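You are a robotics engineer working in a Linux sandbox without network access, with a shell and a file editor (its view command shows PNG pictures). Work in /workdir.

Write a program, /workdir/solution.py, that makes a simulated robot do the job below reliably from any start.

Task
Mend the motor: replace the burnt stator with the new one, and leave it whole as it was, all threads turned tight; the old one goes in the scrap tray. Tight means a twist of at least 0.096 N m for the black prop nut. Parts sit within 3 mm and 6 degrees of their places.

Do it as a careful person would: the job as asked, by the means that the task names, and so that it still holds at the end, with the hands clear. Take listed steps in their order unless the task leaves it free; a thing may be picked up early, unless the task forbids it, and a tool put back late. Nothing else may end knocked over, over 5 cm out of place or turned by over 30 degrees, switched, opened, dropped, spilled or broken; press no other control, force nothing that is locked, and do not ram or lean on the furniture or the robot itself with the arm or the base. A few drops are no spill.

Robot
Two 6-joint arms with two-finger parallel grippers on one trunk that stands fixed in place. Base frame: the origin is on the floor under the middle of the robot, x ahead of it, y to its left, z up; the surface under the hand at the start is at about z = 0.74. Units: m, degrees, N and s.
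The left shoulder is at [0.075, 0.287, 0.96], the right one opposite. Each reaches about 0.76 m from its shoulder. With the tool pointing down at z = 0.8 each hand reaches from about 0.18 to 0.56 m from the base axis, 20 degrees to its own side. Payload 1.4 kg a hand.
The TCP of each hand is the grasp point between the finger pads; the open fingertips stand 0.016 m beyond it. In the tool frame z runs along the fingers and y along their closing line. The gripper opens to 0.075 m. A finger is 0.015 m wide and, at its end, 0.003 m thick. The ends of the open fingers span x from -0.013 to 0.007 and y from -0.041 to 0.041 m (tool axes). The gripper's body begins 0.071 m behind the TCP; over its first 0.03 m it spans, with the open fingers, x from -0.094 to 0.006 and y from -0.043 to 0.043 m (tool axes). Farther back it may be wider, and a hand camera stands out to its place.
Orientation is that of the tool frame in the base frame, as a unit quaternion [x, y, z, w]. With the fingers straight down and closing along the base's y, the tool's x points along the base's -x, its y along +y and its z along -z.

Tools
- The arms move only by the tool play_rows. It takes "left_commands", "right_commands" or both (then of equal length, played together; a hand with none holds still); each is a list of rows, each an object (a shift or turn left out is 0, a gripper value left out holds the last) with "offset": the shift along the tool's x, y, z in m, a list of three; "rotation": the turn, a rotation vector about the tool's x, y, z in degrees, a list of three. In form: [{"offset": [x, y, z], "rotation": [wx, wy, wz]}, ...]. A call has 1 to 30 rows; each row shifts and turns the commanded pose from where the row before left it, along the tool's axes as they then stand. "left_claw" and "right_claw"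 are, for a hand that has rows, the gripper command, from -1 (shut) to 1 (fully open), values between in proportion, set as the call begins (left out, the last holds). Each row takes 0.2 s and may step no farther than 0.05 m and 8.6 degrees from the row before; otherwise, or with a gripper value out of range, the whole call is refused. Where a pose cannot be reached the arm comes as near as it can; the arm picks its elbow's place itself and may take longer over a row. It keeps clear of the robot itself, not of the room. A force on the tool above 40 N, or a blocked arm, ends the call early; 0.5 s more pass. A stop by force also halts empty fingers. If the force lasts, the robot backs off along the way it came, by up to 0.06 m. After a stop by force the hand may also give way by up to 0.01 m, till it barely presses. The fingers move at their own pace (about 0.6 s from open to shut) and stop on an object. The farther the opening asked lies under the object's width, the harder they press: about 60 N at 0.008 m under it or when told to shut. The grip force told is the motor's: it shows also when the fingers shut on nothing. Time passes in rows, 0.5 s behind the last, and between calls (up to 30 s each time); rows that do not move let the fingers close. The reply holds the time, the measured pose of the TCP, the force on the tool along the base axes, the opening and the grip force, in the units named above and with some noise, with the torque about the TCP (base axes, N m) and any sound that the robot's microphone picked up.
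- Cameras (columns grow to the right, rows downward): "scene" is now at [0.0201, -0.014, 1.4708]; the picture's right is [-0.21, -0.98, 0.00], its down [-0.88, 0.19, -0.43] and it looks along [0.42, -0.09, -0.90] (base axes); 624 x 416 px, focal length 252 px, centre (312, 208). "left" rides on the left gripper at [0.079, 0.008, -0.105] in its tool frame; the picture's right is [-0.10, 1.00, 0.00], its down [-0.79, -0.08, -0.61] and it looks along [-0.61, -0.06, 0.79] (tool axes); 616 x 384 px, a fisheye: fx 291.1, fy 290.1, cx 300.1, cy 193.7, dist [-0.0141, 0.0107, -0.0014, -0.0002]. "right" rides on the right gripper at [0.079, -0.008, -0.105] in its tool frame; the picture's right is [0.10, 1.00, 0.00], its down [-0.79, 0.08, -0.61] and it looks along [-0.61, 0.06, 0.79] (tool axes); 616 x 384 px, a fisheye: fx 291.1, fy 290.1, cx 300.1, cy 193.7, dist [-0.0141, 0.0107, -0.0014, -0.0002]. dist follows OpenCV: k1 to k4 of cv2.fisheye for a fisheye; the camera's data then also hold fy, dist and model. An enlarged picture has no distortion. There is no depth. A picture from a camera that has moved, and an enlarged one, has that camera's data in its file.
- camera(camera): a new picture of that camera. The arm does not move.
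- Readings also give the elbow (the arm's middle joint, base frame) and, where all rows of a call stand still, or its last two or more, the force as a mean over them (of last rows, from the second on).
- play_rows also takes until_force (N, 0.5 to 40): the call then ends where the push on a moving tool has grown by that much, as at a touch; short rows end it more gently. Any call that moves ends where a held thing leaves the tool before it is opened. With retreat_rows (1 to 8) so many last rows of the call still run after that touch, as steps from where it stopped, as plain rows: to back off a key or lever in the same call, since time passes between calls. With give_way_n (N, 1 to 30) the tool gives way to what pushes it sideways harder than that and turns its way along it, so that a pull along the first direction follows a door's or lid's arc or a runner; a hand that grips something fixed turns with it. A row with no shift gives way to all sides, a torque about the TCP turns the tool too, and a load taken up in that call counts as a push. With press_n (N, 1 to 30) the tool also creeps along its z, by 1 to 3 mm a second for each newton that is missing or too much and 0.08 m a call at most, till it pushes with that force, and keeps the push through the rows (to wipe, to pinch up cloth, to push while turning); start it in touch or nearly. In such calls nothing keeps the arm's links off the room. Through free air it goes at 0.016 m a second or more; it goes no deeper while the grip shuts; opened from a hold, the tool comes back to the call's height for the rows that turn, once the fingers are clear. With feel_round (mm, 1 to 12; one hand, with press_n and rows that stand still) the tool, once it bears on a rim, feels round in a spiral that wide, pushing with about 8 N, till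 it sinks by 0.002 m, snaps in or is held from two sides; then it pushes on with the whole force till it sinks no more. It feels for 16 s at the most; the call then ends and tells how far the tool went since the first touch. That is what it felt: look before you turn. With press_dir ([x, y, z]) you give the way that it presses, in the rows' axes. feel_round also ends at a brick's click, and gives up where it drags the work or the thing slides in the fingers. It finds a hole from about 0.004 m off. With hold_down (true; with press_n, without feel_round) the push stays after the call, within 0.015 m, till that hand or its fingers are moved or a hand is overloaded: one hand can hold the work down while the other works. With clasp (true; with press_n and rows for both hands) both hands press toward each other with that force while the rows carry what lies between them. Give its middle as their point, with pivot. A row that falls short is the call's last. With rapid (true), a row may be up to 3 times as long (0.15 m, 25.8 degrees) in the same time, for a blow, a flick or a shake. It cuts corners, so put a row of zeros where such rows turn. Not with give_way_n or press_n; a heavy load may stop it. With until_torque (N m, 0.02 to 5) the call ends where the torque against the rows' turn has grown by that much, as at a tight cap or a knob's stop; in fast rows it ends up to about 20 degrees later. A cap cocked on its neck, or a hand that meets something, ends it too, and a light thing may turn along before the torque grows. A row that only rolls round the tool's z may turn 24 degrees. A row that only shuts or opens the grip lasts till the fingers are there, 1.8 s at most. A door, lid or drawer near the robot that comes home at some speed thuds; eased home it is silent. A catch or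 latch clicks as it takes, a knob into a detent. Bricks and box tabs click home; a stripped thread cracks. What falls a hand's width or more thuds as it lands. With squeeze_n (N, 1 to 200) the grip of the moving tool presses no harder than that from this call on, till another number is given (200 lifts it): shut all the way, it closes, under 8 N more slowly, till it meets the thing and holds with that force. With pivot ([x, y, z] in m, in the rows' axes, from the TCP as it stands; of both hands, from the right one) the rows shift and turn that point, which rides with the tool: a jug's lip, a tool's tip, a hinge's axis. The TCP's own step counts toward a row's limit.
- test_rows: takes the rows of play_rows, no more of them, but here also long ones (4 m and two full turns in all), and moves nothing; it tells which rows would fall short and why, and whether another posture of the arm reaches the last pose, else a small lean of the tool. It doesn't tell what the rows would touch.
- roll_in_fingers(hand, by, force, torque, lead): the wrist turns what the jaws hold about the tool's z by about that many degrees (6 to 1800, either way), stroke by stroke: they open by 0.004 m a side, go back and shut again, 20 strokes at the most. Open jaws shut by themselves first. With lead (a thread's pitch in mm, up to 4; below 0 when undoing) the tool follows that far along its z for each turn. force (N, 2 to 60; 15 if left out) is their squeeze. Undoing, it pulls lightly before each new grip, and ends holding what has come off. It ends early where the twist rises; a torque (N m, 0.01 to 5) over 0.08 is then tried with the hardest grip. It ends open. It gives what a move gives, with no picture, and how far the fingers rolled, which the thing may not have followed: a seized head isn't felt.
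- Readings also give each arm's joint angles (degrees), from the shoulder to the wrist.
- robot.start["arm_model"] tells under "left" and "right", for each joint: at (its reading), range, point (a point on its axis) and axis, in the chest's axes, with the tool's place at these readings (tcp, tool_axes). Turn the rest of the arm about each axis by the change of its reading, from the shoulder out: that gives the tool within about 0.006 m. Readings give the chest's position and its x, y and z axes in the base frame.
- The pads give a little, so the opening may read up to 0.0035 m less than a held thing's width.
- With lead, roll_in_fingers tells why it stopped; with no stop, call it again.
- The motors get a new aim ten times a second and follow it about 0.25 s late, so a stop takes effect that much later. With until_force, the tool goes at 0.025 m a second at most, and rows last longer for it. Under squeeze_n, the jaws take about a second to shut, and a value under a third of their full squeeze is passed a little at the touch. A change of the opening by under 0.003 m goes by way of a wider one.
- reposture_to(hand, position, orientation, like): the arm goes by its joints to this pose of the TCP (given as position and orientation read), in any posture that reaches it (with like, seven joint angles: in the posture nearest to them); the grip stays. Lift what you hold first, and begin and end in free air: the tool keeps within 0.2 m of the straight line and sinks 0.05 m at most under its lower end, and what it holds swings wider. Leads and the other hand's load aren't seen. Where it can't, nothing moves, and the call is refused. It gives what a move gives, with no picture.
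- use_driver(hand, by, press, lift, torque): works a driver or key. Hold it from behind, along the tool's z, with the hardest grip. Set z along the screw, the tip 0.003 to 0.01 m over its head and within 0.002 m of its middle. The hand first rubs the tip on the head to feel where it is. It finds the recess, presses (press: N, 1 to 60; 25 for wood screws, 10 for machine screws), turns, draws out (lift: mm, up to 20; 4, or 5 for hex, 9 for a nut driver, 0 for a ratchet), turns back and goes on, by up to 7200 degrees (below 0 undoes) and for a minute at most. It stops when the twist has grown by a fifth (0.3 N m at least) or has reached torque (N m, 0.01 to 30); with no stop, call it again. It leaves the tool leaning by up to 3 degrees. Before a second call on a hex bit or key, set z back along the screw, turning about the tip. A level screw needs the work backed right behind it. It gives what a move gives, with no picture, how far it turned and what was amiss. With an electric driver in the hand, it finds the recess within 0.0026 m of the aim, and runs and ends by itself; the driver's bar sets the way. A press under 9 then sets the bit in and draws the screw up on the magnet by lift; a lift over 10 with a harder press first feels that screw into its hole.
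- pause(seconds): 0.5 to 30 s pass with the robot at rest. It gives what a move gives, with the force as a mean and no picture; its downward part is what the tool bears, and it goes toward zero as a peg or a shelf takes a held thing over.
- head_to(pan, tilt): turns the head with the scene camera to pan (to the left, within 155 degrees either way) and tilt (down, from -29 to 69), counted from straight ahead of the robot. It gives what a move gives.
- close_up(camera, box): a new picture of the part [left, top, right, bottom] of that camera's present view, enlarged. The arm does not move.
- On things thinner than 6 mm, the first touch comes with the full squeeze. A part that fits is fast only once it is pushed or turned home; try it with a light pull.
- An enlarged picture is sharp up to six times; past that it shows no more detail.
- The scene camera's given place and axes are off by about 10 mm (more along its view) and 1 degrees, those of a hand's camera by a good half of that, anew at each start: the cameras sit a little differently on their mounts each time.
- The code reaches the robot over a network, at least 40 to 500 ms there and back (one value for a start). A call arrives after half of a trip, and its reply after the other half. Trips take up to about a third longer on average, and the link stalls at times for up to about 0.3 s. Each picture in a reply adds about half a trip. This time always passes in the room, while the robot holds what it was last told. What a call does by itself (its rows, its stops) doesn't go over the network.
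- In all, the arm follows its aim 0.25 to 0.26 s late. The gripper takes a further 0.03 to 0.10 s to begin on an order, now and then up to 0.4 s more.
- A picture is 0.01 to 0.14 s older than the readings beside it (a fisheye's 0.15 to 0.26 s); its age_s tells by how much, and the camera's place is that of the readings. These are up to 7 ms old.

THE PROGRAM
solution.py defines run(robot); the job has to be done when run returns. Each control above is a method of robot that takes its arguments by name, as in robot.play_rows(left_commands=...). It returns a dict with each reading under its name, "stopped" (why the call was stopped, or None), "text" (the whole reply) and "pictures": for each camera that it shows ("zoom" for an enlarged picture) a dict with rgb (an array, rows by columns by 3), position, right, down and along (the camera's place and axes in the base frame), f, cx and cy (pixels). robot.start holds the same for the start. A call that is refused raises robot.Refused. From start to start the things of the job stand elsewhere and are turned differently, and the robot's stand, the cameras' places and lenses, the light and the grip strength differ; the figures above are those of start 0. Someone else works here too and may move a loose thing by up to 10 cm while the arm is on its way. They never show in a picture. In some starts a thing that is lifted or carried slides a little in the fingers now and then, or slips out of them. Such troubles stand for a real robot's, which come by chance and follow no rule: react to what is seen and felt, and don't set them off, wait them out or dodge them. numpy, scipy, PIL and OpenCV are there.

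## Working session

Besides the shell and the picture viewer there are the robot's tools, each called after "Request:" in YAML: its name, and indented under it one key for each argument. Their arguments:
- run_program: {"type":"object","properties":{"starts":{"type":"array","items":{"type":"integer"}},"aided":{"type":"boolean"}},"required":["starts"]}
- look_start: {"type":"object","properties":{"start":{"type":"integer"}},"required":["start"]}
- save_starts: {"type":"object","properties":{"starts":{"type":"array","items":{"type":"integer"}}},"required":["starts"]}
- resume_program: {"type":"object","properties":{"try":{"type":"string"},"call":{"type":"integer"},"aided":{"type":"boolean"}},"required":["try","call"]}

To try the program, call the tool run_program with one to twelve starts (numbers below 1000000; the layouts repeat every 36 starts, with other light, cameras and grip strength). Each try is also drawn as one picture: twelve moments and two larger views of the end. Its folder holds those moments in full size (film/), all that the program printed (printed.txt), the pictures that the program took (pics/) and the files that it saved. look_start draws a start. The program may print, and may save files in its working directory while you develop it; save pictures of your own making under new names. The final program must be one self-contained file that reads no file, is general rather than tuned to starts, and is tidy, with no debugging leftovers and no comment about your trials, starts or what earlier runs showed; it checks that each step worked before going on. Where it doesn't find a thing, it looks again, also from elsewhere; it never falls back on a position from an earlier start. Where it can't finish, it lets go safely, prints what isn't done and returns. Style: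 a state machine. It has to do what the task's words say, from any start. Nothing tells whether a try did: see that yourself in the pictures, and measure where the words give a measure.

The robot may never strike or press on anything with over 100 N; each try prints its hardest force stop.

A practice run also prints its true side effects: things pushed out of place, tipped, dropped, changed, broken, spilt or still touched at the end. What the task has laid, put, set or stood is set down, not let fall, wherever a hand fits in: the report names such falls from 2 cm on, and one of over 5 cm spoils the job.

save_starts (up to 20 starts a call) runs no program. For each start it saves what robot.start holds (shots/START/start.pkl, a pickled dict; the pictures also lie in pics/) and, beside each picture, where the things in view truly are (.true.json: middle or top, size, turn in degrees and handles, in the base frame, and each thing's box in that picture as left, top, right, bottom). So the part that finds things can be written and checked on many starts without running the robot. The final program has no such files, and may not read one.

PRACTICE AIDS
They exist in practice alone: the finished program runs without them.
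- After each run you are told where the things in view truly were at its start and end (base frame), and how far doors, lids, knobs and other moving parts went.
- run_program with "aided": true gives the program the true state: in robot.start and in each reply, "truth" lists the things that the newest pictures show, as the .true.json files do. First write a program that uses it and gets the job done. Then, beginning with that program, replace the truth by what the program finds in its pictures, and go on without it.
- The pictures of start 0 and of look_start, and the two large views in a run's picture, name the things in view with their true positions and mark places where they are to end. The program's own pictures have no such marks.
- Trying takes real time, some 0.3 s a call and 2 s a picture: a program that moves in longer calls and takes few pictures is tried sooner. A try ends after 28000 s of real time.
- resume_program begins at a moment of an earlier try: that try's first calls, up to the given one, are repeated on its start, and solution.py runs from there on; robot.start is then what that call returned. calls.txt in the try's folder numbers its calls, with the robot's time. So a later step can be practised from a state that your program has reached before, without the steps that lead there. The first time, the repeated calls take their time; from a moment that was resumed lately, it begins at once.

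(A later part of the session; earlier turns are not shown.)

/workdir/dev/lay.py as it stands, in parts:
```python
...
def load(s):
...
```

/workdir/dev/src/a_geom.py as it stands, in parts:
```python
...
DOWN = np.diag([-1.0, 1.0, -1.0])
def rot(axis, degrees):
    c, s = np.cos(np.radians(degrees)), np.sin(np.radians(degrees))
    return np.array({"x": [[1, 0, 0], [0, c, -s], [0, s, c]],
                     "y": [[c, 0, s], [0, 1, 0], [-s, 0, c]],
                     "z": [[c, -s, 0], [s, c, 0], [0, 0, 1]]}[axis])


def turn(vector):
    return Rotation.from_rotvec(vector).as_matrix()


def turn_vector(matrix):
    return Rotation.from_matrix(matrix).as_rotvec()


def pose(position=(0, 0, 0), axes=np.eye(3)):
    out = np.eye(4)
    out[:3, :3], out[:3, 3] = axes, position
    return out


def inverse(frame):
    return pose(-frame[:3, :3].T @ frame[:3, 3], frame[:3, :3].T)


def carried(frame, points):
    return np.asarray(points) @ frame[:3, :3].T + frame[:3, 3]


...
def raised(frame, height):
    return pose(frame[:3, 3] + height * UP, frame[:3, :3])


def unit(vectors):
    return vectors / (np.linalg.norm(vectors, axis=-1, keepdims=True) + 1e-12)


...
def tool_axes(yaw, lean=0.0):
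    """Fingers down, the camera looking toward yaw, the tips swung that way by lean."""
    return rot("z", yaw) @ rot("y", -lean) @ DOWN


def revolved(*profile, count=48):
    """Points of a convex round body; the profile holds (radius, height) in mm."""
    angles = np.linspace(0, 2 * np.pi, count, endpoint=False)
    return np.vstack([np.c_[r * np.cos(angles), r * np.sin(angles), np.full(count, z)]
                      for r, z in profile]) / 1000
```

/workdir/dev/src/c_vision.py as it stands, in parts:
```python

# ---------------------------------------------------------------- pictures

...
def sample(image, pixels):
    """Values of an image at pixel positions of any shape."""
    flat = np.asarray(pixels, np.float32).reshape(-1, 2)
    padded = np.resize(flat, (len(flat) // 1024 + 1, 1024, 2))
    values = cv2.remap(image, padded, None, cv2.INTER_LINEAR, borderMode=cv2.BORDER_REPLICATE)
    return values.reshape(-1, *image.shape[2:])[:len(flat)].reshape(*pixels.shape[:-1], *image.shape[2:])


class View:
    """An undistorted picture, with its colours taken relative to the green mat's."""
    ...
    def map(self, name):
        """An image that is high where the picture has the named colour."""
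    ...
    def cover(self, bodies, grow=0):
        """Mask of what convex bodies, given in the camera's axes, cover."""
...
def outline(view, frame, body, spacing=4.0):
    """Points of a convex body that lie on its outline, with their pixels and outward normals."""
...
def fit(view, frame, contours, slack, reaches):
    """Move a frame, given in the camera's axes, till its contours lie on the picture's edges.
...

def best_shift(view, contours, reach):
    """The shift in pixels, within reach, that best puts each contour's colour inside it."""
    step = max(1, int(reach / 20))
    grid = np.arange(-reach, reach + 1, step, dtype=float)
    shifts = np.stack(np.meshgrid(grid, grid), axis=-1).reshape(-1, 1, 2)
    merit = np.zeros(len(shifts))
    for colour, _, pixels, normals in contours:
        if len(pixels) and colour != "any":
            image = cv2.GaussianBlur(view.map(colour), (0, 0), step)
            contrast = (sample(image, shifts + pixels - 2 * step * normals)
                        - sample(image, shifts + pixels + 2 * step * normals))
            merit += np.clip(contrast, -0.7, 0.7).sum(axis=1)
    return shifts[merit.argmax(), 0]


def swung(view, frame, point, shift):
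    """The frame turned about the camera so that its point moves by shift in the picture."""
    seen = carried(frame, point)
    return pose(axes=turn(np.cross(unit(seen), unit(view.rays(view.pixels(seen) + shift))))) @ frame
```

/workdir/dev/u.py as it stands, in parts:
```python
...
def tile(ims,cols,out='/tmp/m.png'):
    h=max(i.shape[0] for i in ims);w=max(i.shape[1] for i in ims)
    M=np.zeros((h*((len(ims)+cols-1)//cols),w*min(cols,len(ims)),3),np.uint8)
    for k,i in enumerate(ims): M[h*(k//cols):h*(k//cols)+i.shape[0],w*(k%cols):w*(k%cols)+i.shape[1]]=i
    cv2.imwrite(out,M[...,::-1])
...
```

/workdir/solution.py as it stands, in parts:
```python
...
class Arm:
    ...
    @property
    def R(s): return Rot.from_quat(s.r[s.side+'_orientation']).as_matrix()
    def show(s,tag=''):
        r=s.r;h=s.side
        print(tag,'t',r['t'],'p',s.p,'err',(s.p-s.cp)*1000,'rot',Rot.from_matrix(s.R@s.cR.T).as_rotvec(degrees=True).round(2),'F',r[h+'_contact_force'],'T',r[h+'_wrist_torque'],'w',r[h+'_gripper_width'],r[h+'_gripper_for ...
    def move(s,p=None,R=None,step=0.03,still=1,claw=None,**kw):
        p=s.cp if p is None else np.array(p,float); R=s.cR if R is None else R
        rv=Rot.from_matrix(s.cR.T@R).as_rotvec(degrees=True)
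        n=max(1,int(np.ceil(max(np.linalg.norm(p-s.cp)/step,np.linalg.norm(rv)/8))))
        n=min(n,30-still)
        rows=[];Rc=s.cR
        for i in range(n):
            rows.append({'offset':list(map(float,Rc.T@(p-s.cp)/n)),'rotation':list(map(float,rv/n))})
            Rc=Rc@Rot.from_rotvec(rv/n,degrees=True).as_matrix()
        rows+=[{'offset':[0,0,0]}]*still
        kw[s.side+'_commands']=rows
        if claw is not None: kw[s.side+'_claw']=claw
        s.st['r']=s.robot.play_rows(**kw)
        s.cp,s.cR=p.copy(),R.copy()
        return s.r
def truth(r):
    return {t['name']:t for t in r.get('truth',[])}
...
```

View /tmp/m.png

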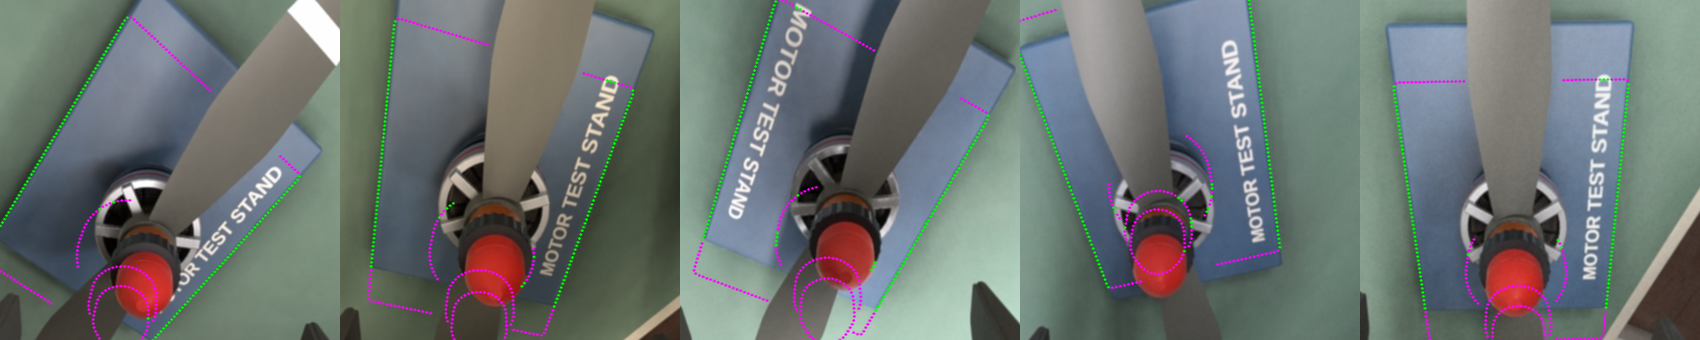

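```bash
cd /workdir/dev; cat > src/b_model.py <<'E'


# ---------------------------------------------------------------- what the robot and the things look like

# The outline of one finger in tool axes, y counted from its pad: up the pad's edge, down the back.
FINGER = np.array([(-38.8, 0, -32), (-16.9, 0, 1.9), (-4.5, 0, 15.5), (5.6, 0, 15.4),
                   (6.7, 2.5, 16), (6.7, 7.5, -12.2), (7, 18.9, -40)]) / 1000
FINGER_ROOT = np.array([(7, 0, -71), (7, 32, -71), (-60, 0, -71), (-60, 32, -71)]) / 1000
PALM = np.array(list(itertools.product((-0.094, 0.012), (-0.075, 0.075), (-0.068, -0.1))))
TIP = 0.016
OPENING = 0.075

STAND_TOP = np.vstack([revolved((2, 14), (1.85, 14.8), (1.4, 15.4), (0.8, 15.85), (0, 16), count=8) + (x, y, 0)
                       for x in (-0.063, 0.063) for y in (-0.048, 0.048)])
PEDESTAL = revolved((15, 16), (15, 40))
FLANGE = revolved((20, 39), (20, 46))
SHAFT_TOP = 0.116
E
cat > src/d_arm.py <<'E'


# ---------------------------------------------------------------- the arms

class Trouble(Exception):
    """A step did not work."""


JOINT_RANGE = np.array([(-148, 173), (-88, 118), (2, 175), (-88, 88), (2, 178), (-118, 118)])


def posture(side, tool):
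    """Joint angles for a tool pose, and the length that the stretched arm has to spare."""
    sign = 1 if side == "right" else -1
    wrist = carried(tool, (-0.044, 0, -0.1663)) - (0.06, -0.3 * sign, 0.96)
    swing = np.degrees(np.arctan2(wrist[1], wrist[0]))
    local = rot("z", -swing) @ tool[:3, :3] @ DOWN
    pitch = np.arctan2(local[0, 2], local[2, 2])
    roll, spin = -np.arcsin(local[1, 2]), np.arctan2(local[1, 0], local[1, 1])
    out, up = np.hypot(*wrist[:2]) + 0.074 * np.sin(pitch) - 0.02, wrist[2] + 0.074 * np.cos(pitch)
    upper, fore, span = 0.264, 0.25224, np.hypot(out, up)
    bend = np.arccos(np.clip((span ** 2 - upper ** 2 - fore ** 2) / (2 * upper * fore), -1, 1))
    shoulder = np.arctan2(out, up) - np.arctan2(fore * np.sin(bend), upper + fore * np.cos(bend))
    shoulder, elbow, pitch, roll, spin = np.degrees([shoulder, bend + 0.2402, pitch, roll, spin])
    angles = [sign * swing, shoulder, elbow, pitch - shoulder - elbow + 180, 90 - sign * roll, -sign * spin]
    return np.array(angles), upper + fore - span


class Arm:
    """One arm with its gripper and camera. Poses are true ones, as far as the camera has told."""

    def __init__(self, robot, readings, side):
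        self.robot, self.readings, self.side = robot, readings, side
        self.lens = robot.start["pictures"][side]
        camera = pose(self.lens["position"], turn(turn_vector(
            np.c_[self.lens["right"], self.lens["down"], self.lens["along"]])))
        self.mount = inverse(camera) @ self.read
        self.shift, self.twist = np.zeros(3), np.eye(3)
        self.aim = self.read

    def reading(self, name):
        return self.readings[f"{self.side}_{name}"]

    @property
    def read(self):
        return pose(self.reading("position"), Rotation.from_quat(self.reading("orientation")).as_matrix())

    @property
    def tool(self):
        return pose(self.read[:3, 3] + self.shift, self.twist @ self.read[:3, :3])

    @property
    def camera(self):
        return self.tool @ inverse(self.mount)

    @property
    def width(self):
        return self.reading("gripper_width")

    def as_read(self, tool):
        return pose(tool[:3, 3] - self.shift, self.twist.T @ tool[:3, :3])

    def learn(self, tool):
        """Take note of where the tool truly is now."""
        self.shift, self.twist = tool[:3, 3] - self.read[:3, 3], tool[:3, :3] @ self.read[:3, :3].T

    def call(self, control, **arguments):
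        reply = getattr(self.robot, control)(**arguments)
        self.readings.update(reply)
        log_call(self, control, arguments, reply)  #DEV
        return reply

    def play(self, rows, opening=None, **options):
        options[f"{self.side}_commands"] = rows
        if opening is not None:
            options[f"{self.side}_claw"] = float(np.clip(2 * opening / OPENING - 1, -1, 1))
        return self.call("play_rows", **options)

    def drive(self, aims, step=0.03, rest=0, **options):
        """Move the commanded pose through aims, which are poses as read."""
        rows = []
        for aim in aims:
            way = aim[:3, 3] - self.aim[:3, 3]
            spin = turn_vector(self.aim[:3, :3].T @ aim[:3, :3])
            count = int(max(np.linalg.norm(way) / step, np.degrees(np.linalg.norm(spin)) / 8)) + 1
            for k in range(count):
                axes = self.aim[:3, :3] @ turn(spin * k / count)
                rows.append({"offset": (way @ axes / count).tolist(), "rotation": np.degrees(spin / count).tolist()})
            self.aim = aim
        rows += [{"offset": [0, 0, 0]}] * rest
        for first in range(0, len(rows), 30):
            reply = self.play(rows[first:first + 30], **options)
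            if reply["stopped"]:
                self.aim = self.read
                break
        return reply

    def go(self, *tools, **options):
        return self.drive([self.as_read(tool) for tool in tools], **options)

    def nudge(self, tool, **options):
        """Add to the command what the tool lacks of a pose, which works off the joints' friction."""
        now = self.tool
        return self.drive([pose(self.aim[:3, 3] + tool[:3, 3] - now[:3, 3],
                                tool[:3, :3] @ now[:3, :3].T @ self.aim[:3, :3])], **options)

    def look(self, point, half=135):
        """An enlarged picture about a point, half pixels of the plain picture to each side."""
        ray = carried(inverse(self.camera), point)
        middle = unit(ray[:2]) * np.arctan2(np.hypot(*ray[:2]), ray[2]) * self.lens["f"]
        size = np.array(self.lens["rgb"].shape[1::-1])
        middle = np.clip(middle + (self.lens["cx"], self.lens["cy"]), half, size - half).round()
        box = [int(edge) for edge in np.r_[middle - half, middle + half]]
        return View(self.robot.close_up(camera=self.side, box=box)["pictures"]["zoom"])

    def hand_bodies(self):
        """The fingers and the palm as convex bodies in the camera's axes."""
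        pieces = (np.vstack([FINGER[1:6], FINGER[5] * (1, 0, 1)]), np.vstack([FINGER[[0, 1, 5, 6]], FINGER_ROOT]))
        fingers = [(piece + (0, self.width / 2, 0)) * (1, sign, 1) for piece in pieces for sign in (1, -1)]
        return [carried(self.mount, body) for body in fingers + [PALM]]

    def find_fingers(self):
        """Learn how the camera sits on the hand, from how the open fingers show in it."""
        view = self.look(carried(self.tool, (0, 0, -0.003)), 130)

        def contours(frame):
            for sign in (1, -1):
                corners = (FINGER + (0, self.width / 2, 0)) * (1, sign, 1)
                sides = np.tile(np.diff(corners, axis=0), (12, 1))
                points = np.tile(corners[:-1], (12, 1)) + np.repeat(np.linspace(0.1, 0.9, 12), 6)[:, None] * sides
                pixels = view.pixels(carried(frame, points))
                along = unit(view.pixels(carried(frame, points + 0.01 * sign * sides)) - pixels)
                yield "dark", points, pixels, along[:, ::-1] * (1, -1)

        tries = []
        for depth in np.linspace(-0.016, 0.016, 7):
            frame = pose((0, 0, depth)) @ self.mount
            frame = pose(np.r_[best_shifts(view, contours(frame), 40)[0] * frame[2, 3] / view.f, 0]) @ frame
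            tries.append(fit(view, frame, contours, [0.01] * 3 + [0.007] * 3, (10, 5, 3, 2)))
        frame, shares = max(tries, key=lambda entry: sum(entry[1]))
        log("fingers", self.side, np.round(shares, 2))  #DEV
        if min(shares) > 0.7:
            self.mount = frame
        return min(shares) > 0.7
E
python3 - <<'E'
s=open('src/c_vision.py').read()
a=s.index("def best_shift(");b=s.index("def swung(")
s=s[:a]+'''def best_shifts(view, contours, reach, count=3):
    """The shifts in pixels, within reach, that best put each contour's colour inside it."""
    step = max(1, int(reach / 20))
    grid = np.arange(-reach, reach + 1, step, dtype=float)
    shifts = np.stack(np.meshgrid(grid, grid), axis=-1).reshape(-1, 1, 2)
    merit = np.zeros(len(shifts), np.float32)
    for colour, _, pixels, normals in contours:
        if len(pixels) and colour != "any":
            image = cv2.GaussianBlur(view.map(colour), (0, 0), step)
            contrast = (sample(image, shifts + pixels - 2 * step * normals)
                        - sample(image, shifts + pixels + 2 * step * normals))
            merit += np.tanh(contrast / 0.25).sum(axis=1)
    peaks = np.flatnonzero(merit == cv2.dilate(merit.reshape(len(grid), -1), np.ones((5, 5))).ravel())
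    return shifts[peaks[np.argsort(-merit[peaks])[:count]], 0]


'''+s[b:]
open('src/c_vision.py','w').write(s)
E
cat > devlog.py <<'E'

import pickle, os, time
np.set_printoptions(precision=4,suppress=True,linewidth=200)
_N=[0,0]
def log(*a): print('[%d]'%_N[0],*a)
_STD=('t:','left_','right_','chest','head pan',"right joints allow","left joints allow")
def log_call(arm,control,arguments,reply):
    extra=[l for l in reply['text'].split('\n') if not l.startswith(_STD)]
    a={k:(round(v,3) if isinstance(v,float) else v) for k,v in arguments.items() if 'commands' not in k and k!='hand'}
    n=len(arguments.get(arm.side+'_commands',[]))
    print(' .%d'%_N[0],control[:4],arm.side[0],n,a or '','t',reply['t'],'p',(arm.tool[:3,3]*1000).round(1),'lag',((arm.read-arm.aim)[:3,3]*1000).round(1),'F',arm.reading('contact_force'),'Tz',arm.reading('wrist_torque')[2],'w',round(arm.width*1000,1),arm.reading('gripper_force'),' | '.join(extra))
class Spy:
    def __init__(s,robot): s._r=robot; s.start=robot.start; s.Refused=robot.Refused; s.last=dict(robot.start); s.truth={}
    def __getattr__(s,n):
        def f(**k):
            r=getattr(s._r,n)(**k); _N[0]+=1
            s.last.update(r)
            for t in r.get('truth') or []: s.truth[t['name']]=t
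            return r
        return f
def show(view,tag):
    im=view.rgb.astype('u1')
    if hasattr(view,'last'):
        uv,e,met=view.last[:3]
        for q,m in zip(uv,met): cv2.circle(im,tuple(np.round(np.clip(q,-999,1999)*16).astype(int)),12,(0,255,0) if m else (255,0,255),-1,cv2.LINE_AA,4)
    os.makedirs('dbg',exist_ok=True)
    cv2.imwrite('dbg/%03d_%s.jpg'%(_N[0],tag),im[...,::-1])
E
cat > exp0.py <<'E'
SP=revolved((9,108),(9,117),(6.9,123),(1.6,128));NUT=revolved((11.6,98),(11.6,107));BELL=revolved((21,54),(21,66));COL=revolved((9.5,86),(9.5,95));HUB=revolved((11,76),(11,86))
PROP=np.array([(x,y,z) for x,y in((-115,3),(-80,13),(-40,14),(40,14),(80,13),(115,3)) for y in(y,-y) for z in(78,84)])/1000
STACK=[('red',SP),('dark',NUT),('orange',COL),(None,PROP),('any',BELL),(None,FLANGE),('blue',STAND_TOP)]
def sight(A,ST,gone=0,extra=()):
    v=A.look(carried(ST,[0,0,.06]))
    F0=inverse(A.camera)@ST
    def c(F,only=None):
        hid=A.hand_bodies()+[carried(A.mount,b) for b in extra]
        for col,b in STACK[gone:]:
            if col and only in (None,col):
                X,uv,nn=outline(v,F,b);k=sample(v.cover(hid,3),uv)==0
                yield col,X[k],uv[k],nn[k]
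            hid.append(carried(F,b))
    for sh in [np.zeros(2)]+list(best_shifts(v,c(F0,'blue'),80)):
        F,q=fit(v,swung(v,F0,np.zeros(3),sh),lambda F:c(F,'blue'),[.02]*3+[.05]*3,(16,8,4,2))
        if q[0]>.85: break
    F,q=fit(v,F,c,[.02]*3+[.05]*3,(6,3,2))
    old=A.tool;A.learn(ST@inverse(F)@A.mount);show(v,'stand')
    log('sight',np.round(q,2),'moved',((A.tool-old)[:3,3]*1000).round(1),'rel',((A.tool-ST)[:3,3]*1000).round(1),'z',np.degrees(A.tool[:2,2]).round(1))
def tr(robot,*names):
    robot.camera(camera='scene')
    for n,t in robot.truth.items():
        if any(k in n for k in names): log('   TRUTH',n,t['centre'],t['yaw'],t['tilt'],t['foot_top_z'])
def servo(A,ST,target,gone,n=3,**k):
    for i in range(n):
        A.nudge(target,**k)
        if np.linalg.norm((A.tool-target)[:3,3])>.0007: A.nudge(target)
        sight(A,ST,gone)
        if np.linalg.norm((A.tool-target)[:3,3])<.0009: break
def begin(robot,yaw):
    robot=Spy(robot);R=dict(robot.start)
    A=Arm(robot,R,'right');L=Arm(robot,R,'left')
    t=[t for t in robot.start['truth'] if t['name']=='motor test stand'][0];ST=pose(t['centre'][:2]+[.74],rot('z',t['yaw']))
    L.go(pose([.2,.24,1.02],tool_axes(-20)))
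    A.go(pose(ST[:3,3]+[0,0,.2],tool_axes(yaw)));A.find_fingers();sight(A,ST)
    return robot,A,ST
def keep(A,ST,name): pickle.dump((ST,{k:v for k,v in A.__dict__.items() if k not in('robot','readings')}),open('/workdir/dev/%s.pkl'%name,'wb')); log('KEEP',name)
def back(robot,name):
    robot=Spy(robot);ST,d=pickle.load(open('/workdir/dev/%s.pkl'%name,'rb'));A=Arm.__new__(Arm);A.__dict__.update(d);A.robot=robot;A.readings=dict(robot.start);return robot,A,ST
def up(A,dz,**k): return A.drive([raised(A.aim,dz)],**k)
E
cat > mk.sh <<'E'
cd /workdir/dev; cat src/a_geom.py devlog.py src/b_model.py src/c_vision.py src/d_arm.py exp0.py - > ../solution.py
E
sh mk.sh <<'E'
def run(robot):
    robot,A,ST=begin(robot,20)
    at=lambda z:pose(ST[:3,3]+[0,0,z],tool_axes(20))
    A.go(at(.15),opening=.034);sight(A,ST)
    servo(A,ST,at(.135),0,1);servo(A,ST,at(.1255),0)
    A.drive([],rest=6,opening=0,squeeze_n=15)
    keep(A,ST,'k1')
    sight(A,ST);tr(robot,'spinner')
    for i in range(5):
        up(A,.003,rest=2);tr(robot,'spinner','stand')
    sight(A,ST,1)
E
```

```text
(no output)
```

Request:
run_program:
  starts: [13]
  aided: true

```text
start 13: the program ran to its end; ended at 24 s after 32 calls; force stops 0; side effects: mr spinner is still touched; picture: runs/007_start13/film.png
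truly, at the start (base frame, m): motor test stand middle [0.399, -0.198, 0.798], turned -95.0 degrees; stator middle [0.345, 0.002, 0.748], turned -134.0 degrees; motor bell middle [0.399, -0.198, 0.805], turned -95.0 degrees; long propeller middle [0.399, -0.198, 0.821], turned -5.0 degrees; orange collar middle [0.399, -0.198, 0.83], turned -95.0 degrees; black prop nut middle [0.399, -0.198, 0.841], turned -95.0 degrees; red spinner middle [0.399, -0.198, 0.858], turned -95.0 degrees; burnt stator middle [0.399, -0.198, 0.794], turned -95.0 degrees; scrap top [0.479, -0.022, 0.744], turned 94.0 degrees; red motor arm middle [0.34, -0.47, 0.76], turned -45.0 degrees; silver motor arm middle [0.296, -0.514, 0.76], turned -45.0 degrees; silver motor arm middle [0.252, -0.557, 0.76], turned -45.0 degrees; blue flight controller middle [0.439, -0.577, 0.744], turned -135.0 degrees; red motor arm middle [0.208, -0.601, 0.76], turned -45.0 degrees; scrap tray middle [0.479, -0.022, 0.752], turned 94.0 degrees; motor leaflet middle [0.702, -0.248, 0.873], turned -130.0 degrees
truly, at the end (base frame, m): motor test stand middle [0.399, -0.198, 0.798], turned -95.0 degrees; stator middle [0.345, 0.002, 0.748], turned -134.0 degrees; motor bell middle [0.399, -0.198, 0.805], turned -95.0 degrees; long propeller middle [0.399, -0.198, 0.821], turned -5.0 degrees; orange collar middle [0.399, -0.198, 0.83], turned -95.0 degrees; black prop nut middle [0.399, -0.198, 0.841], turned -95.0 degrees; red spinner middle [0.397, -0.198, 0.871], turned -95.0 degrees; burnt stator middle [0.399, -0.198, 0.794], turned -95.0 degrees; scrap top [0.479, -0.022, 0.744], turned 94.0 degrees; scrap tray middle [0.479, -0.022, 0.752], turned 94.0 degrees; motor leaflet middle [0.702,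 -0.248, 0.873], turned -130.0 degrees; red motor arm middle [0.34, -0.47, 0.76], turned -45.0 degrees; silver motor arm middle [0.296, -0.514, 0.76], turned -45.0 degrees; blue flight controller middle [0.439, -0.577, 0.744], turned -135.0 degrees; silver motor arm middle [0.252, -0.557, 0.76], turned -45.0 degrees
 lag [-0.2 -0.   1.8] F [0.6, -0.5, 0.3] Tz 0.01 w 34.0 0.0 
[12] sight [0.98 0.78 1.   1.   1.  ] moved [ 0.7 -0.6  0.1] rel [  0.8   0.2 124.4] z [0.1 0.2]
 .13 play r 1  t 10.2 p [ 399.1 -198.1  864. ] lag [-0.1 -0.2  0.3] F [0.4, -0.5, 0.4] Tz 0.01 w 34.0 0.0 
 .14 play r 1  t 11.0 p [ 399.2 -197.5  864.5] lag [ 0.1  0.3 -0.8] F [-1.3, -0.9, -0.7] Tz 0.02 w 34.0 0.1 
[15] sight [1.   0.8  1.   0.97 1.  ] moved [ 0.5 -0.3 -0.7] rel [  0.6   0.2 123.8] z [0.1 0.2]
 .16 play r 1  t 12.3 p [ 400.4 -197.9  865. ] lag [ 1.5  0.4 -1.2] F [-0.8, -0.1, 0.3] Tz 0.02 w 34.0 0.1 
 .17 play r 1  t 13.1 p [ 399.5 -198.   865.9] lag [ 2.   0.3 -0.8] F [-1.3, -0.2, -1.0] Tz 0.01 w 34.0 0.1 
[18] sight [1.   0.83 1.   0.97 1.  ] moved [ 0.4  0.3 -0.3] rel [  0.9   0.2 125.6] z [0.  0.2]
 .19 play r 6 {'squeeze_n': 15, 'right_claw': -1.0} t 16.3 p [ 399.5 -197.6  865.7] lag [ 1.6  0.5 -0.7] F [1.2, 0.4, 0.7] Tz 0.02 w 17.3 14.3 
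[19] KEEP k1
[20] sight [0.94 0.73 1.   0.97 1.  ] moved [-0.1 -0.4  0.2] rel [  0.4   0.  125.9] z [-0.1  0.1]
[21]    TRUTH red spinner [0.399, -0.198, 0.858] -95.0 0 [0.848, 0.869]
 .22 play r 3  t 17.9 p [ 398.9 -197.8  866.5] lag [ 1.1  0.7 -3.1] F [1.9, -0.4, -3.1] Tz 0.05 w 17.3 14.4 
[23]    TRUTH motor test stand [0.399, -0.198, 0.798] -95.0 0 [0.74, 0.856]
[23]    TRUTH red spinner [0.399, -0.198, 0.858] -95.0 0 [0.848, 0.869]
 .24 play r 3  t 19.2 p [ 398.9 -198.1  869.1] lag [ 1.1  0.4 -3.5] F [0.6, 0.8, -1.5] Tz -0.01 w 17.3 14.3 heard: pop
[25]    TRUTH motor test stand [0.399, -0.198, 0.798] -95.0 0 [0.74, 0.856]
[25]    TRUTH red spinner [0.398, -0.198, 0.861] -95.0 0 [0.851, 0.871]
 .26 play r 3  t 20.6 p [ 398.6 -198.1  871.3] lag [ 0.8  0.4 -4.3] F [0.2, 0.0, -1.8] Tz 0.01 w 17.3 14.1 
[27]    TRUTH motor test stand [0.399, -0.198, 0.798] -95.0 0 [0.74, 0.856]
[27]    TRUTH red spinner [0.398, -0.198, 0.863] -95.0 0 [0.853, 0.873]
 .28 play r 3  t 21.9 p [ 398.1 -199.4  875.5] lag [ 0.3 -0.9 -3.1] F [-0.3, 0.1, -0.4] Tz 0.02 w 17.3 14.2 
[29]    TRUTH motor test stand [0.399, -0.198, 0.798] -95.0 0 [0.74, 0.856]
[29]    TRUTH red spinner [0.397, -0.198, 0.868] -95.0 0 [0.858, 0.878]
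 .30 play r 3  t 23.5 p [ 397.5 -198.7  878.9] lag [-0.3 -0.2 -2.7] F [0.4, 0.5, -1.4] Tz 0.05 w 17.3 14.1 
[31]    TRUTH motor test stand [0.399, -0.198, 0.798] -95.0 0 [0.74, 0.856]
[31]    TRUTH red spinner [0.397, -0.198, 0.871] -95.0 0 [0.861, 0.881]
[32] sight [0.56 1.   1.   1.  ] moved [ 0.1  0.3 -0.7] rel [ -1.3  -0.4 138.2] z [-0.5 -0.1]
```

```bash
cd /workdir/dev; cat >> exp0.py <<'E'
def park(A,xy,yaw,tcp,width):
    A.go(pose([*A.tool[:2,3],.895],A.tool[:3,:3]),pose([*xy,.895],tool_axes(yaw)),pose([*xy,.74+tcp+.012],tool_axes(yaw)))
    A.drive([raised(A.aim,-.025)],step=.002,until_force=4)
    A.drive([],rest=3,opening=width+.014)
    A.go(pose([*xy,.80],tool_axes(yaw)));show(A.look([*xy,.745],80),'parked')
    A.go(pose([*xy,.90],tool_axes(yaw)))
E
sh mk.sh <<'E'
def run(robot):
    robot,A,ST=back(robot,'k1')
    at=lambda z,yaw=20:pose(ST[:3,3]+[0,0,z],tool_axes(yaw))
    up(A,.025,step=.004);show(A.look(A.tool[:3,3]-[0,0,.02],55),'held')
    park(A,[.30,-.10],20,.0175,.018);tr(robot,'spinner')
    A.go(at(.16),at(.135),opening=.04);sight(A,ST,1);show(A.look(ST[:3,3]+[0,0,.11],55),'nut')
    servo(A,ST,at(.122),1,1);servo(A,ST,at(.112),1)
    keep(A,ST,'k2')
    for i in range(6):
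        A.call('roll_in_fingers',hand='right',by=-360,lead=-1.25,force=20);A.aim=A.read
        print(A.reading('joint angles'))
        tr(robot,'nut','stand','prope');sight(A,ST,1)
        if A.width<.025: break
E
```

```text
(no output)
```

Request:
resume_program:
  try: "007_start13"
  call: 19
  aided: true

```text
start 13: the program ran to its end; ended at 283 s after 42 calls; force stops 0; side effects: none; picture: runs/008_start13/film.png
truly, at the start (base frame, m): motor test stand middle [0.399, -0.198, 0.798], turned -95.0 degrees; stator middle [0.345, 0.002, 0.748], turned -134.0 degrees; motor bell middle [0.399, -0.198, 0.805], turned -95.0 degrees; long propeller middle [0.399, -0.198, 0.821], turned -5.0 degrees; orange collar middle [0.399, -0.198, 0.83], turned -95.0 degrees; black prop nut middle [0.399, -0.198, 0.841], turned -95.0 degrees; red spinner middle [0.399, -0.198, 0.858], turned -95.0 degrees; burnt stator middle [0.399, -0.198, 0.794], turned -95.0 degrees; scrap top [0.479, -0.022, 0.744], turned 94.0 degrees; red motor arm middle [0.34, -0.47, 0.76], turned -45.0 degrees; silver motor arm middle [0.296, -0.514, 0.76], turned -45.0 degrees; silver motor arm middle [0.252, -0.557, 0.76], turned -45.0 degrees; blue flight controller middle [0.439, -0.577, 0.744], turned -135.0 degrees; red motor arm middle [0.208, -0.601, 0.76], turned -45.0 degrees; scrap tray middle [0.479, -0.022, 0.752], turned 94.0 degrees; motor leaflet middle [0.702, -0.248, 0.873], turned -130.0 degrees
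truly, at the end (base frame, m): motor test stand middle [0.399, -0.198, 0.798], turned -95.0 degrees; stator middle [0.345, 0.002, 0.748], turned -134.0 degrees; motor bell middle [0.399, -0.198, 0.805], turned -95.0 degrees; long propeller middle [0.399, -0.198, 0.821], turned -7.0 degrees; orange collar middle [0.399, -0.198, 0.83], turned -97.0 degrees; black prop nut middle [0.399, -0.198, 0.847], turned -161.0 degrees; red spinner middle [0.297, -0.101, 0.75], turned -95.0 degrees; burnt stator middle [0.399, -0.198, 0.794], turned -95.0 degrees; scrap top [0.479, -0.022, 0.744], turned 94.0 degrees; scrap tray middle [0.479, -0.022, 0.752], turned 94.0 degrees; motor leaflet middle [0.702, -0.248, 0.873], turned -130.0 degrees; red motor arm middle [0.34, -0.47, 0.76], turned -45.0 degrees; silver motor arm middle [0.296, -0.514, 0.76], turned -45.0 degrees; blue flight controller middle [0.439, -0.577, 0.744], turned -135.0 degrees; silver motor arm middle [0.252, -0.557, 0.76], turned -45.0 degrees
   TRUTH motor test stand [0.399, -0.198, 0.798] -95.0 0 [0.74, 0.856]
[29]    TRUTH long propeller [0.399, -0.198, 0.821] -7.0 0 [0.816, 0.826]
[29]    TRUTH black prop nut [0.399, -0.198, 0.843] -123.0 0 [0.837, 0.849]
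[30] sight [0.75 0.27 0.41 1.  ] moved [-0.3 -0.7 -0.1] rel [  2.1   0.6 109.1] z [ 0.4 -0.8]
 .31 roll r 0 {'by': -360, 'lead': -1.25, 'force': 20} t 161.9 p [ 400.8 -197.6  849.1] lag [-0.3 -0.2  0. ] F [-1.2, -0.8, -0.2] Tz 0.01 w 36.4 0.0 fingers rolled: -360.0 | strokes: 4
[15.7, 34.7, 0.0, 89.5, 57.4, 89.3, 5.9]
[32]    TRUTH motor test stand [0.399, -0.198, 0.798] -95.0 0 [0.74, 0.856]
[32]    TRUTH long propeller [0.399, -0.198, 0.821] -7.0 0 [0.816, 0.826]
[32]    TRUTH black prop nut [0.399, -0.198, 0.844] -133.0 0 [0.838, 0.85]
[33] sight [0.12 1.   1.   1.  ] moved [ 1.4 -0.  -0.1] rel [  3.2   0.4 109. ] z [-0.7 -1. ]
 .34 roll r 0 {'by': -360, 'lead': -1.25, 'force': 20} t 201.4 p [ 402.1 -198.2  848.7] lag [-0.1 -0.6 -0.3] F [-1.0, -0.1, 0.4] Tz -0.01 w 36.4 0.0 fingers rolled: -360.0 | strokes: 4
[15.2, 34.7, 0.0, 89.7, 57.4, 90.4, 13.7]
[35]    TRUTH motor test stand [0.399, -0.198, 0.798] -95.0 0 [0.74, 0.856]
[35]    TRUTH long propeller [0.399, -0.198, 0.821] -7.0 0 [0.816, 0.826]
[35]    TRUTH black prop nut [0.399, -0.198, 0.845] -143.0 0 [0.839, 0.851]
[36] sight [0.13 1.   0.98 1.  ] moved [ 0.4  0.5 -0.1] rel [  3.5   0.3 108.6] z [-0.7 -2.1]
 .37 roll r 0 {'by': -360, 'lead': -1.25, 'force': 20} t 241.2 p [ 402.  -197.4  848.2] lag [-0.5  0.3 -0.4] F [-1.9, -1.1, 0.2] Tz -0.02 w 37.4 0.1 fingers rolled: -360.0 | strokes: 4
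[15.0, 34.4, 0.0, 90.1, 57.4, 91.5, 20.5]
[38]    TRUTH motor test stand [0.399, -0.198, 0.798] -95.0 0 [0.74, 0.856]
[38]    TRUTH long propeller [0.399, -0.198, 0.821] -7.0 0 [0.816, 0.826]
[38]    TRUTH black prop nut [0.399, -0.198, 0.846] -151.0 0 [0.84, 0.852]
[39] sight [0.1  1.   0.96 1.  ] moved [ 0.6 -1.1 -0.2] rel [  3.6  -0.5 108. ] z [-0.5 -3.1]
 .40 roll r 0 {'by': -360, 'lead': -1.25, 'force': 20} t 282.2 p [ 402.1 -199.   847.5] lag [-0.5 -0.5 -0.5] F [-1.0, -0.6, -0.2] Tz 0.02 w 37.4 0.1 fingers rolled: -360.0 | strokes: 4
[14.7, 33.9, 0.0, 91.0, 57.1, 92.5, 26.4]
[41]    TRUTH motor test stand [0.399, -0.198, 0.798] -95.0 0 [0.74, 0.856]
[41]    TRUTH long propeller [0.399, -0.198, 0.821] -7.0 0 [0.816, 0.826]
[41]    TRUTH black prop nut [0.399, -0.198, 0.847] -161.0 0 [0.841, 0.853]
[42] sight [0.08 1.   0.98 1.  ] moved [-0.2  0.2  0.2] rel [  2.8  -0.8 107.7] z [-0.2 -4. ]
```

```bash
cd /workdir; ls; ls dev dev/src runs; cat dev/src/a_geom.py dev/src/b_model.py
```

```text
dev
pics
runs
shots
solution.py
start0
dev:
__pycache__
base0.py
devlog.py
err.pkl
exp0.py
f1.py
f2.py
f3.py
k1.pkl
k2.pkl
kin.py
kin0.py
lay.py
mk.sh
mont.py
s1.py
s2.py
s3.py
src
t.py
top.py
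u.py

dev/src:
a_geom.py
b_model.py
c_vision.py
d_arm.py

runs:
003_start2
004_start2
005_start13
006_start0
006_start10
006_start12
006_start15
006_start17
006_start22
006_start25
006_start33
006_start34
006_start6
007_start13
008_start13
import itertools

import cv2
import numpy as np
from scipy.spatial.transform import Rotation

# ---------------------------------------------------------------- geometry

UP = np.array([0.0, 0.0, 1.0])
DOWN = np.diag([-1.0, 1.0, -1.0])


def rot(axis, degrees):
    c, s = np.cos(np.radians(degrees)), np.sin(np.radians(degrees))
    return np.array({"x": [[1, 0, 0], [0, c, -s], [0, s, c]],
                     "y": [[c, 0, s], [0, 1, 0], [-s, 0, c]],
                     "z": [[c, -s, 0], [s, c, 0], [0, 0, 1]]}[axis])


def turn(vector):
    return Rotation.from_rotvec(vector).as_matrix()


def turn_vector(matrix):
    return Rotation.from_matrix(matrix).as_rotvec()


def pose(position=(0, 0, 0), axes=np.eye(3)):
    out = np.eye(4)
    out[:3, :3], out[:3, 3] = axes, position
    return out


def inverse(frame):
    return pose(-frame[:3, :3].T @ frame[:3, 3], frame[:3, :3].T)


def carried(frame, points):
    return np.asarray(points) @ frame[:3, :3].T + frame[:3, 3]


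def nudged(frame, step):
    """The frame shifted by step[:3] and turned by step[3:], in its own axes."""
    return frame @ pose(step[:3], turn(step[3:]))


def raised(frame, height):
    return pose(frame[:3, 3] + height * UP, frame[:3, :3])


def unit(vectors):
    return vectors / (np.linalg.norm(vectors, axis=-1, keepdims=True) + 1e-12)


def wrapped(degrees, period=360.0):
    return (degrees + period / 2) % period - period / 2


def heading(frame):
    return np.degrees(np.arctan2(frame[1, 0], frame[0, 0]))


def tool_axes(yaw, lean=0.0):
    """Fingers down, the camera looking toward yaw, the tips swung that way by lean."""
    return rot("z", yaw) @ rot("y", -lean) @ DOWN


def revolved(*profile, count=48):
    """Points of a convex round body; the profile holds (radius, height) in mm."""
    angles = np.linspace(0, 2 * np.pi, count, endpoint=False)
    return np.vstack([np.c_[r * np.cos(angles), r * np.sin(angles), np.full(count, z)]
                      for r, z in profile]) / 1000


# ---------------------------------------------------------------- what the robot and the things look like

# The outline of one finger in tool axes, y counted from its pad: up the pad's edge, down the back.
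FINGER = np.array([(-38.8, 0, -32), (-16.9, 0, 1.9), (-4.5, 0, 15.5), (5.6, 0, 15.4),
                   (6.7, 2.5, 16), (6.7, 7.5, -12.2), (7, 18.9, -40)]) / 1000
FINGER_ROOT = np.array([(7, 0, -71), (7, 32, -71), (-60, 0, -71), (-60, 32, -71)]) / 1000
PALM = np.array(list(itertools.product((-0.094, 0.012), (-0.075, 0.075), (-0.068, -0.1))))
TIP = 0.016
OPENING = 0.075

STAND_TOP = np.vstack([revolved((2, 14), (1.85, 14.8), (1.4, 15.4), (0.8, 15.85), (0, 16), count=8) + (x, y, 0)
                       for x in (-0.063, 0.063) for y in (-0.048, 0.048)])
PEDESTAL = revolved((15, 16), (15, 40))
FLANGE = revolved((20, 39), (20, 46))
SHAFT_TOP = 0.116
```

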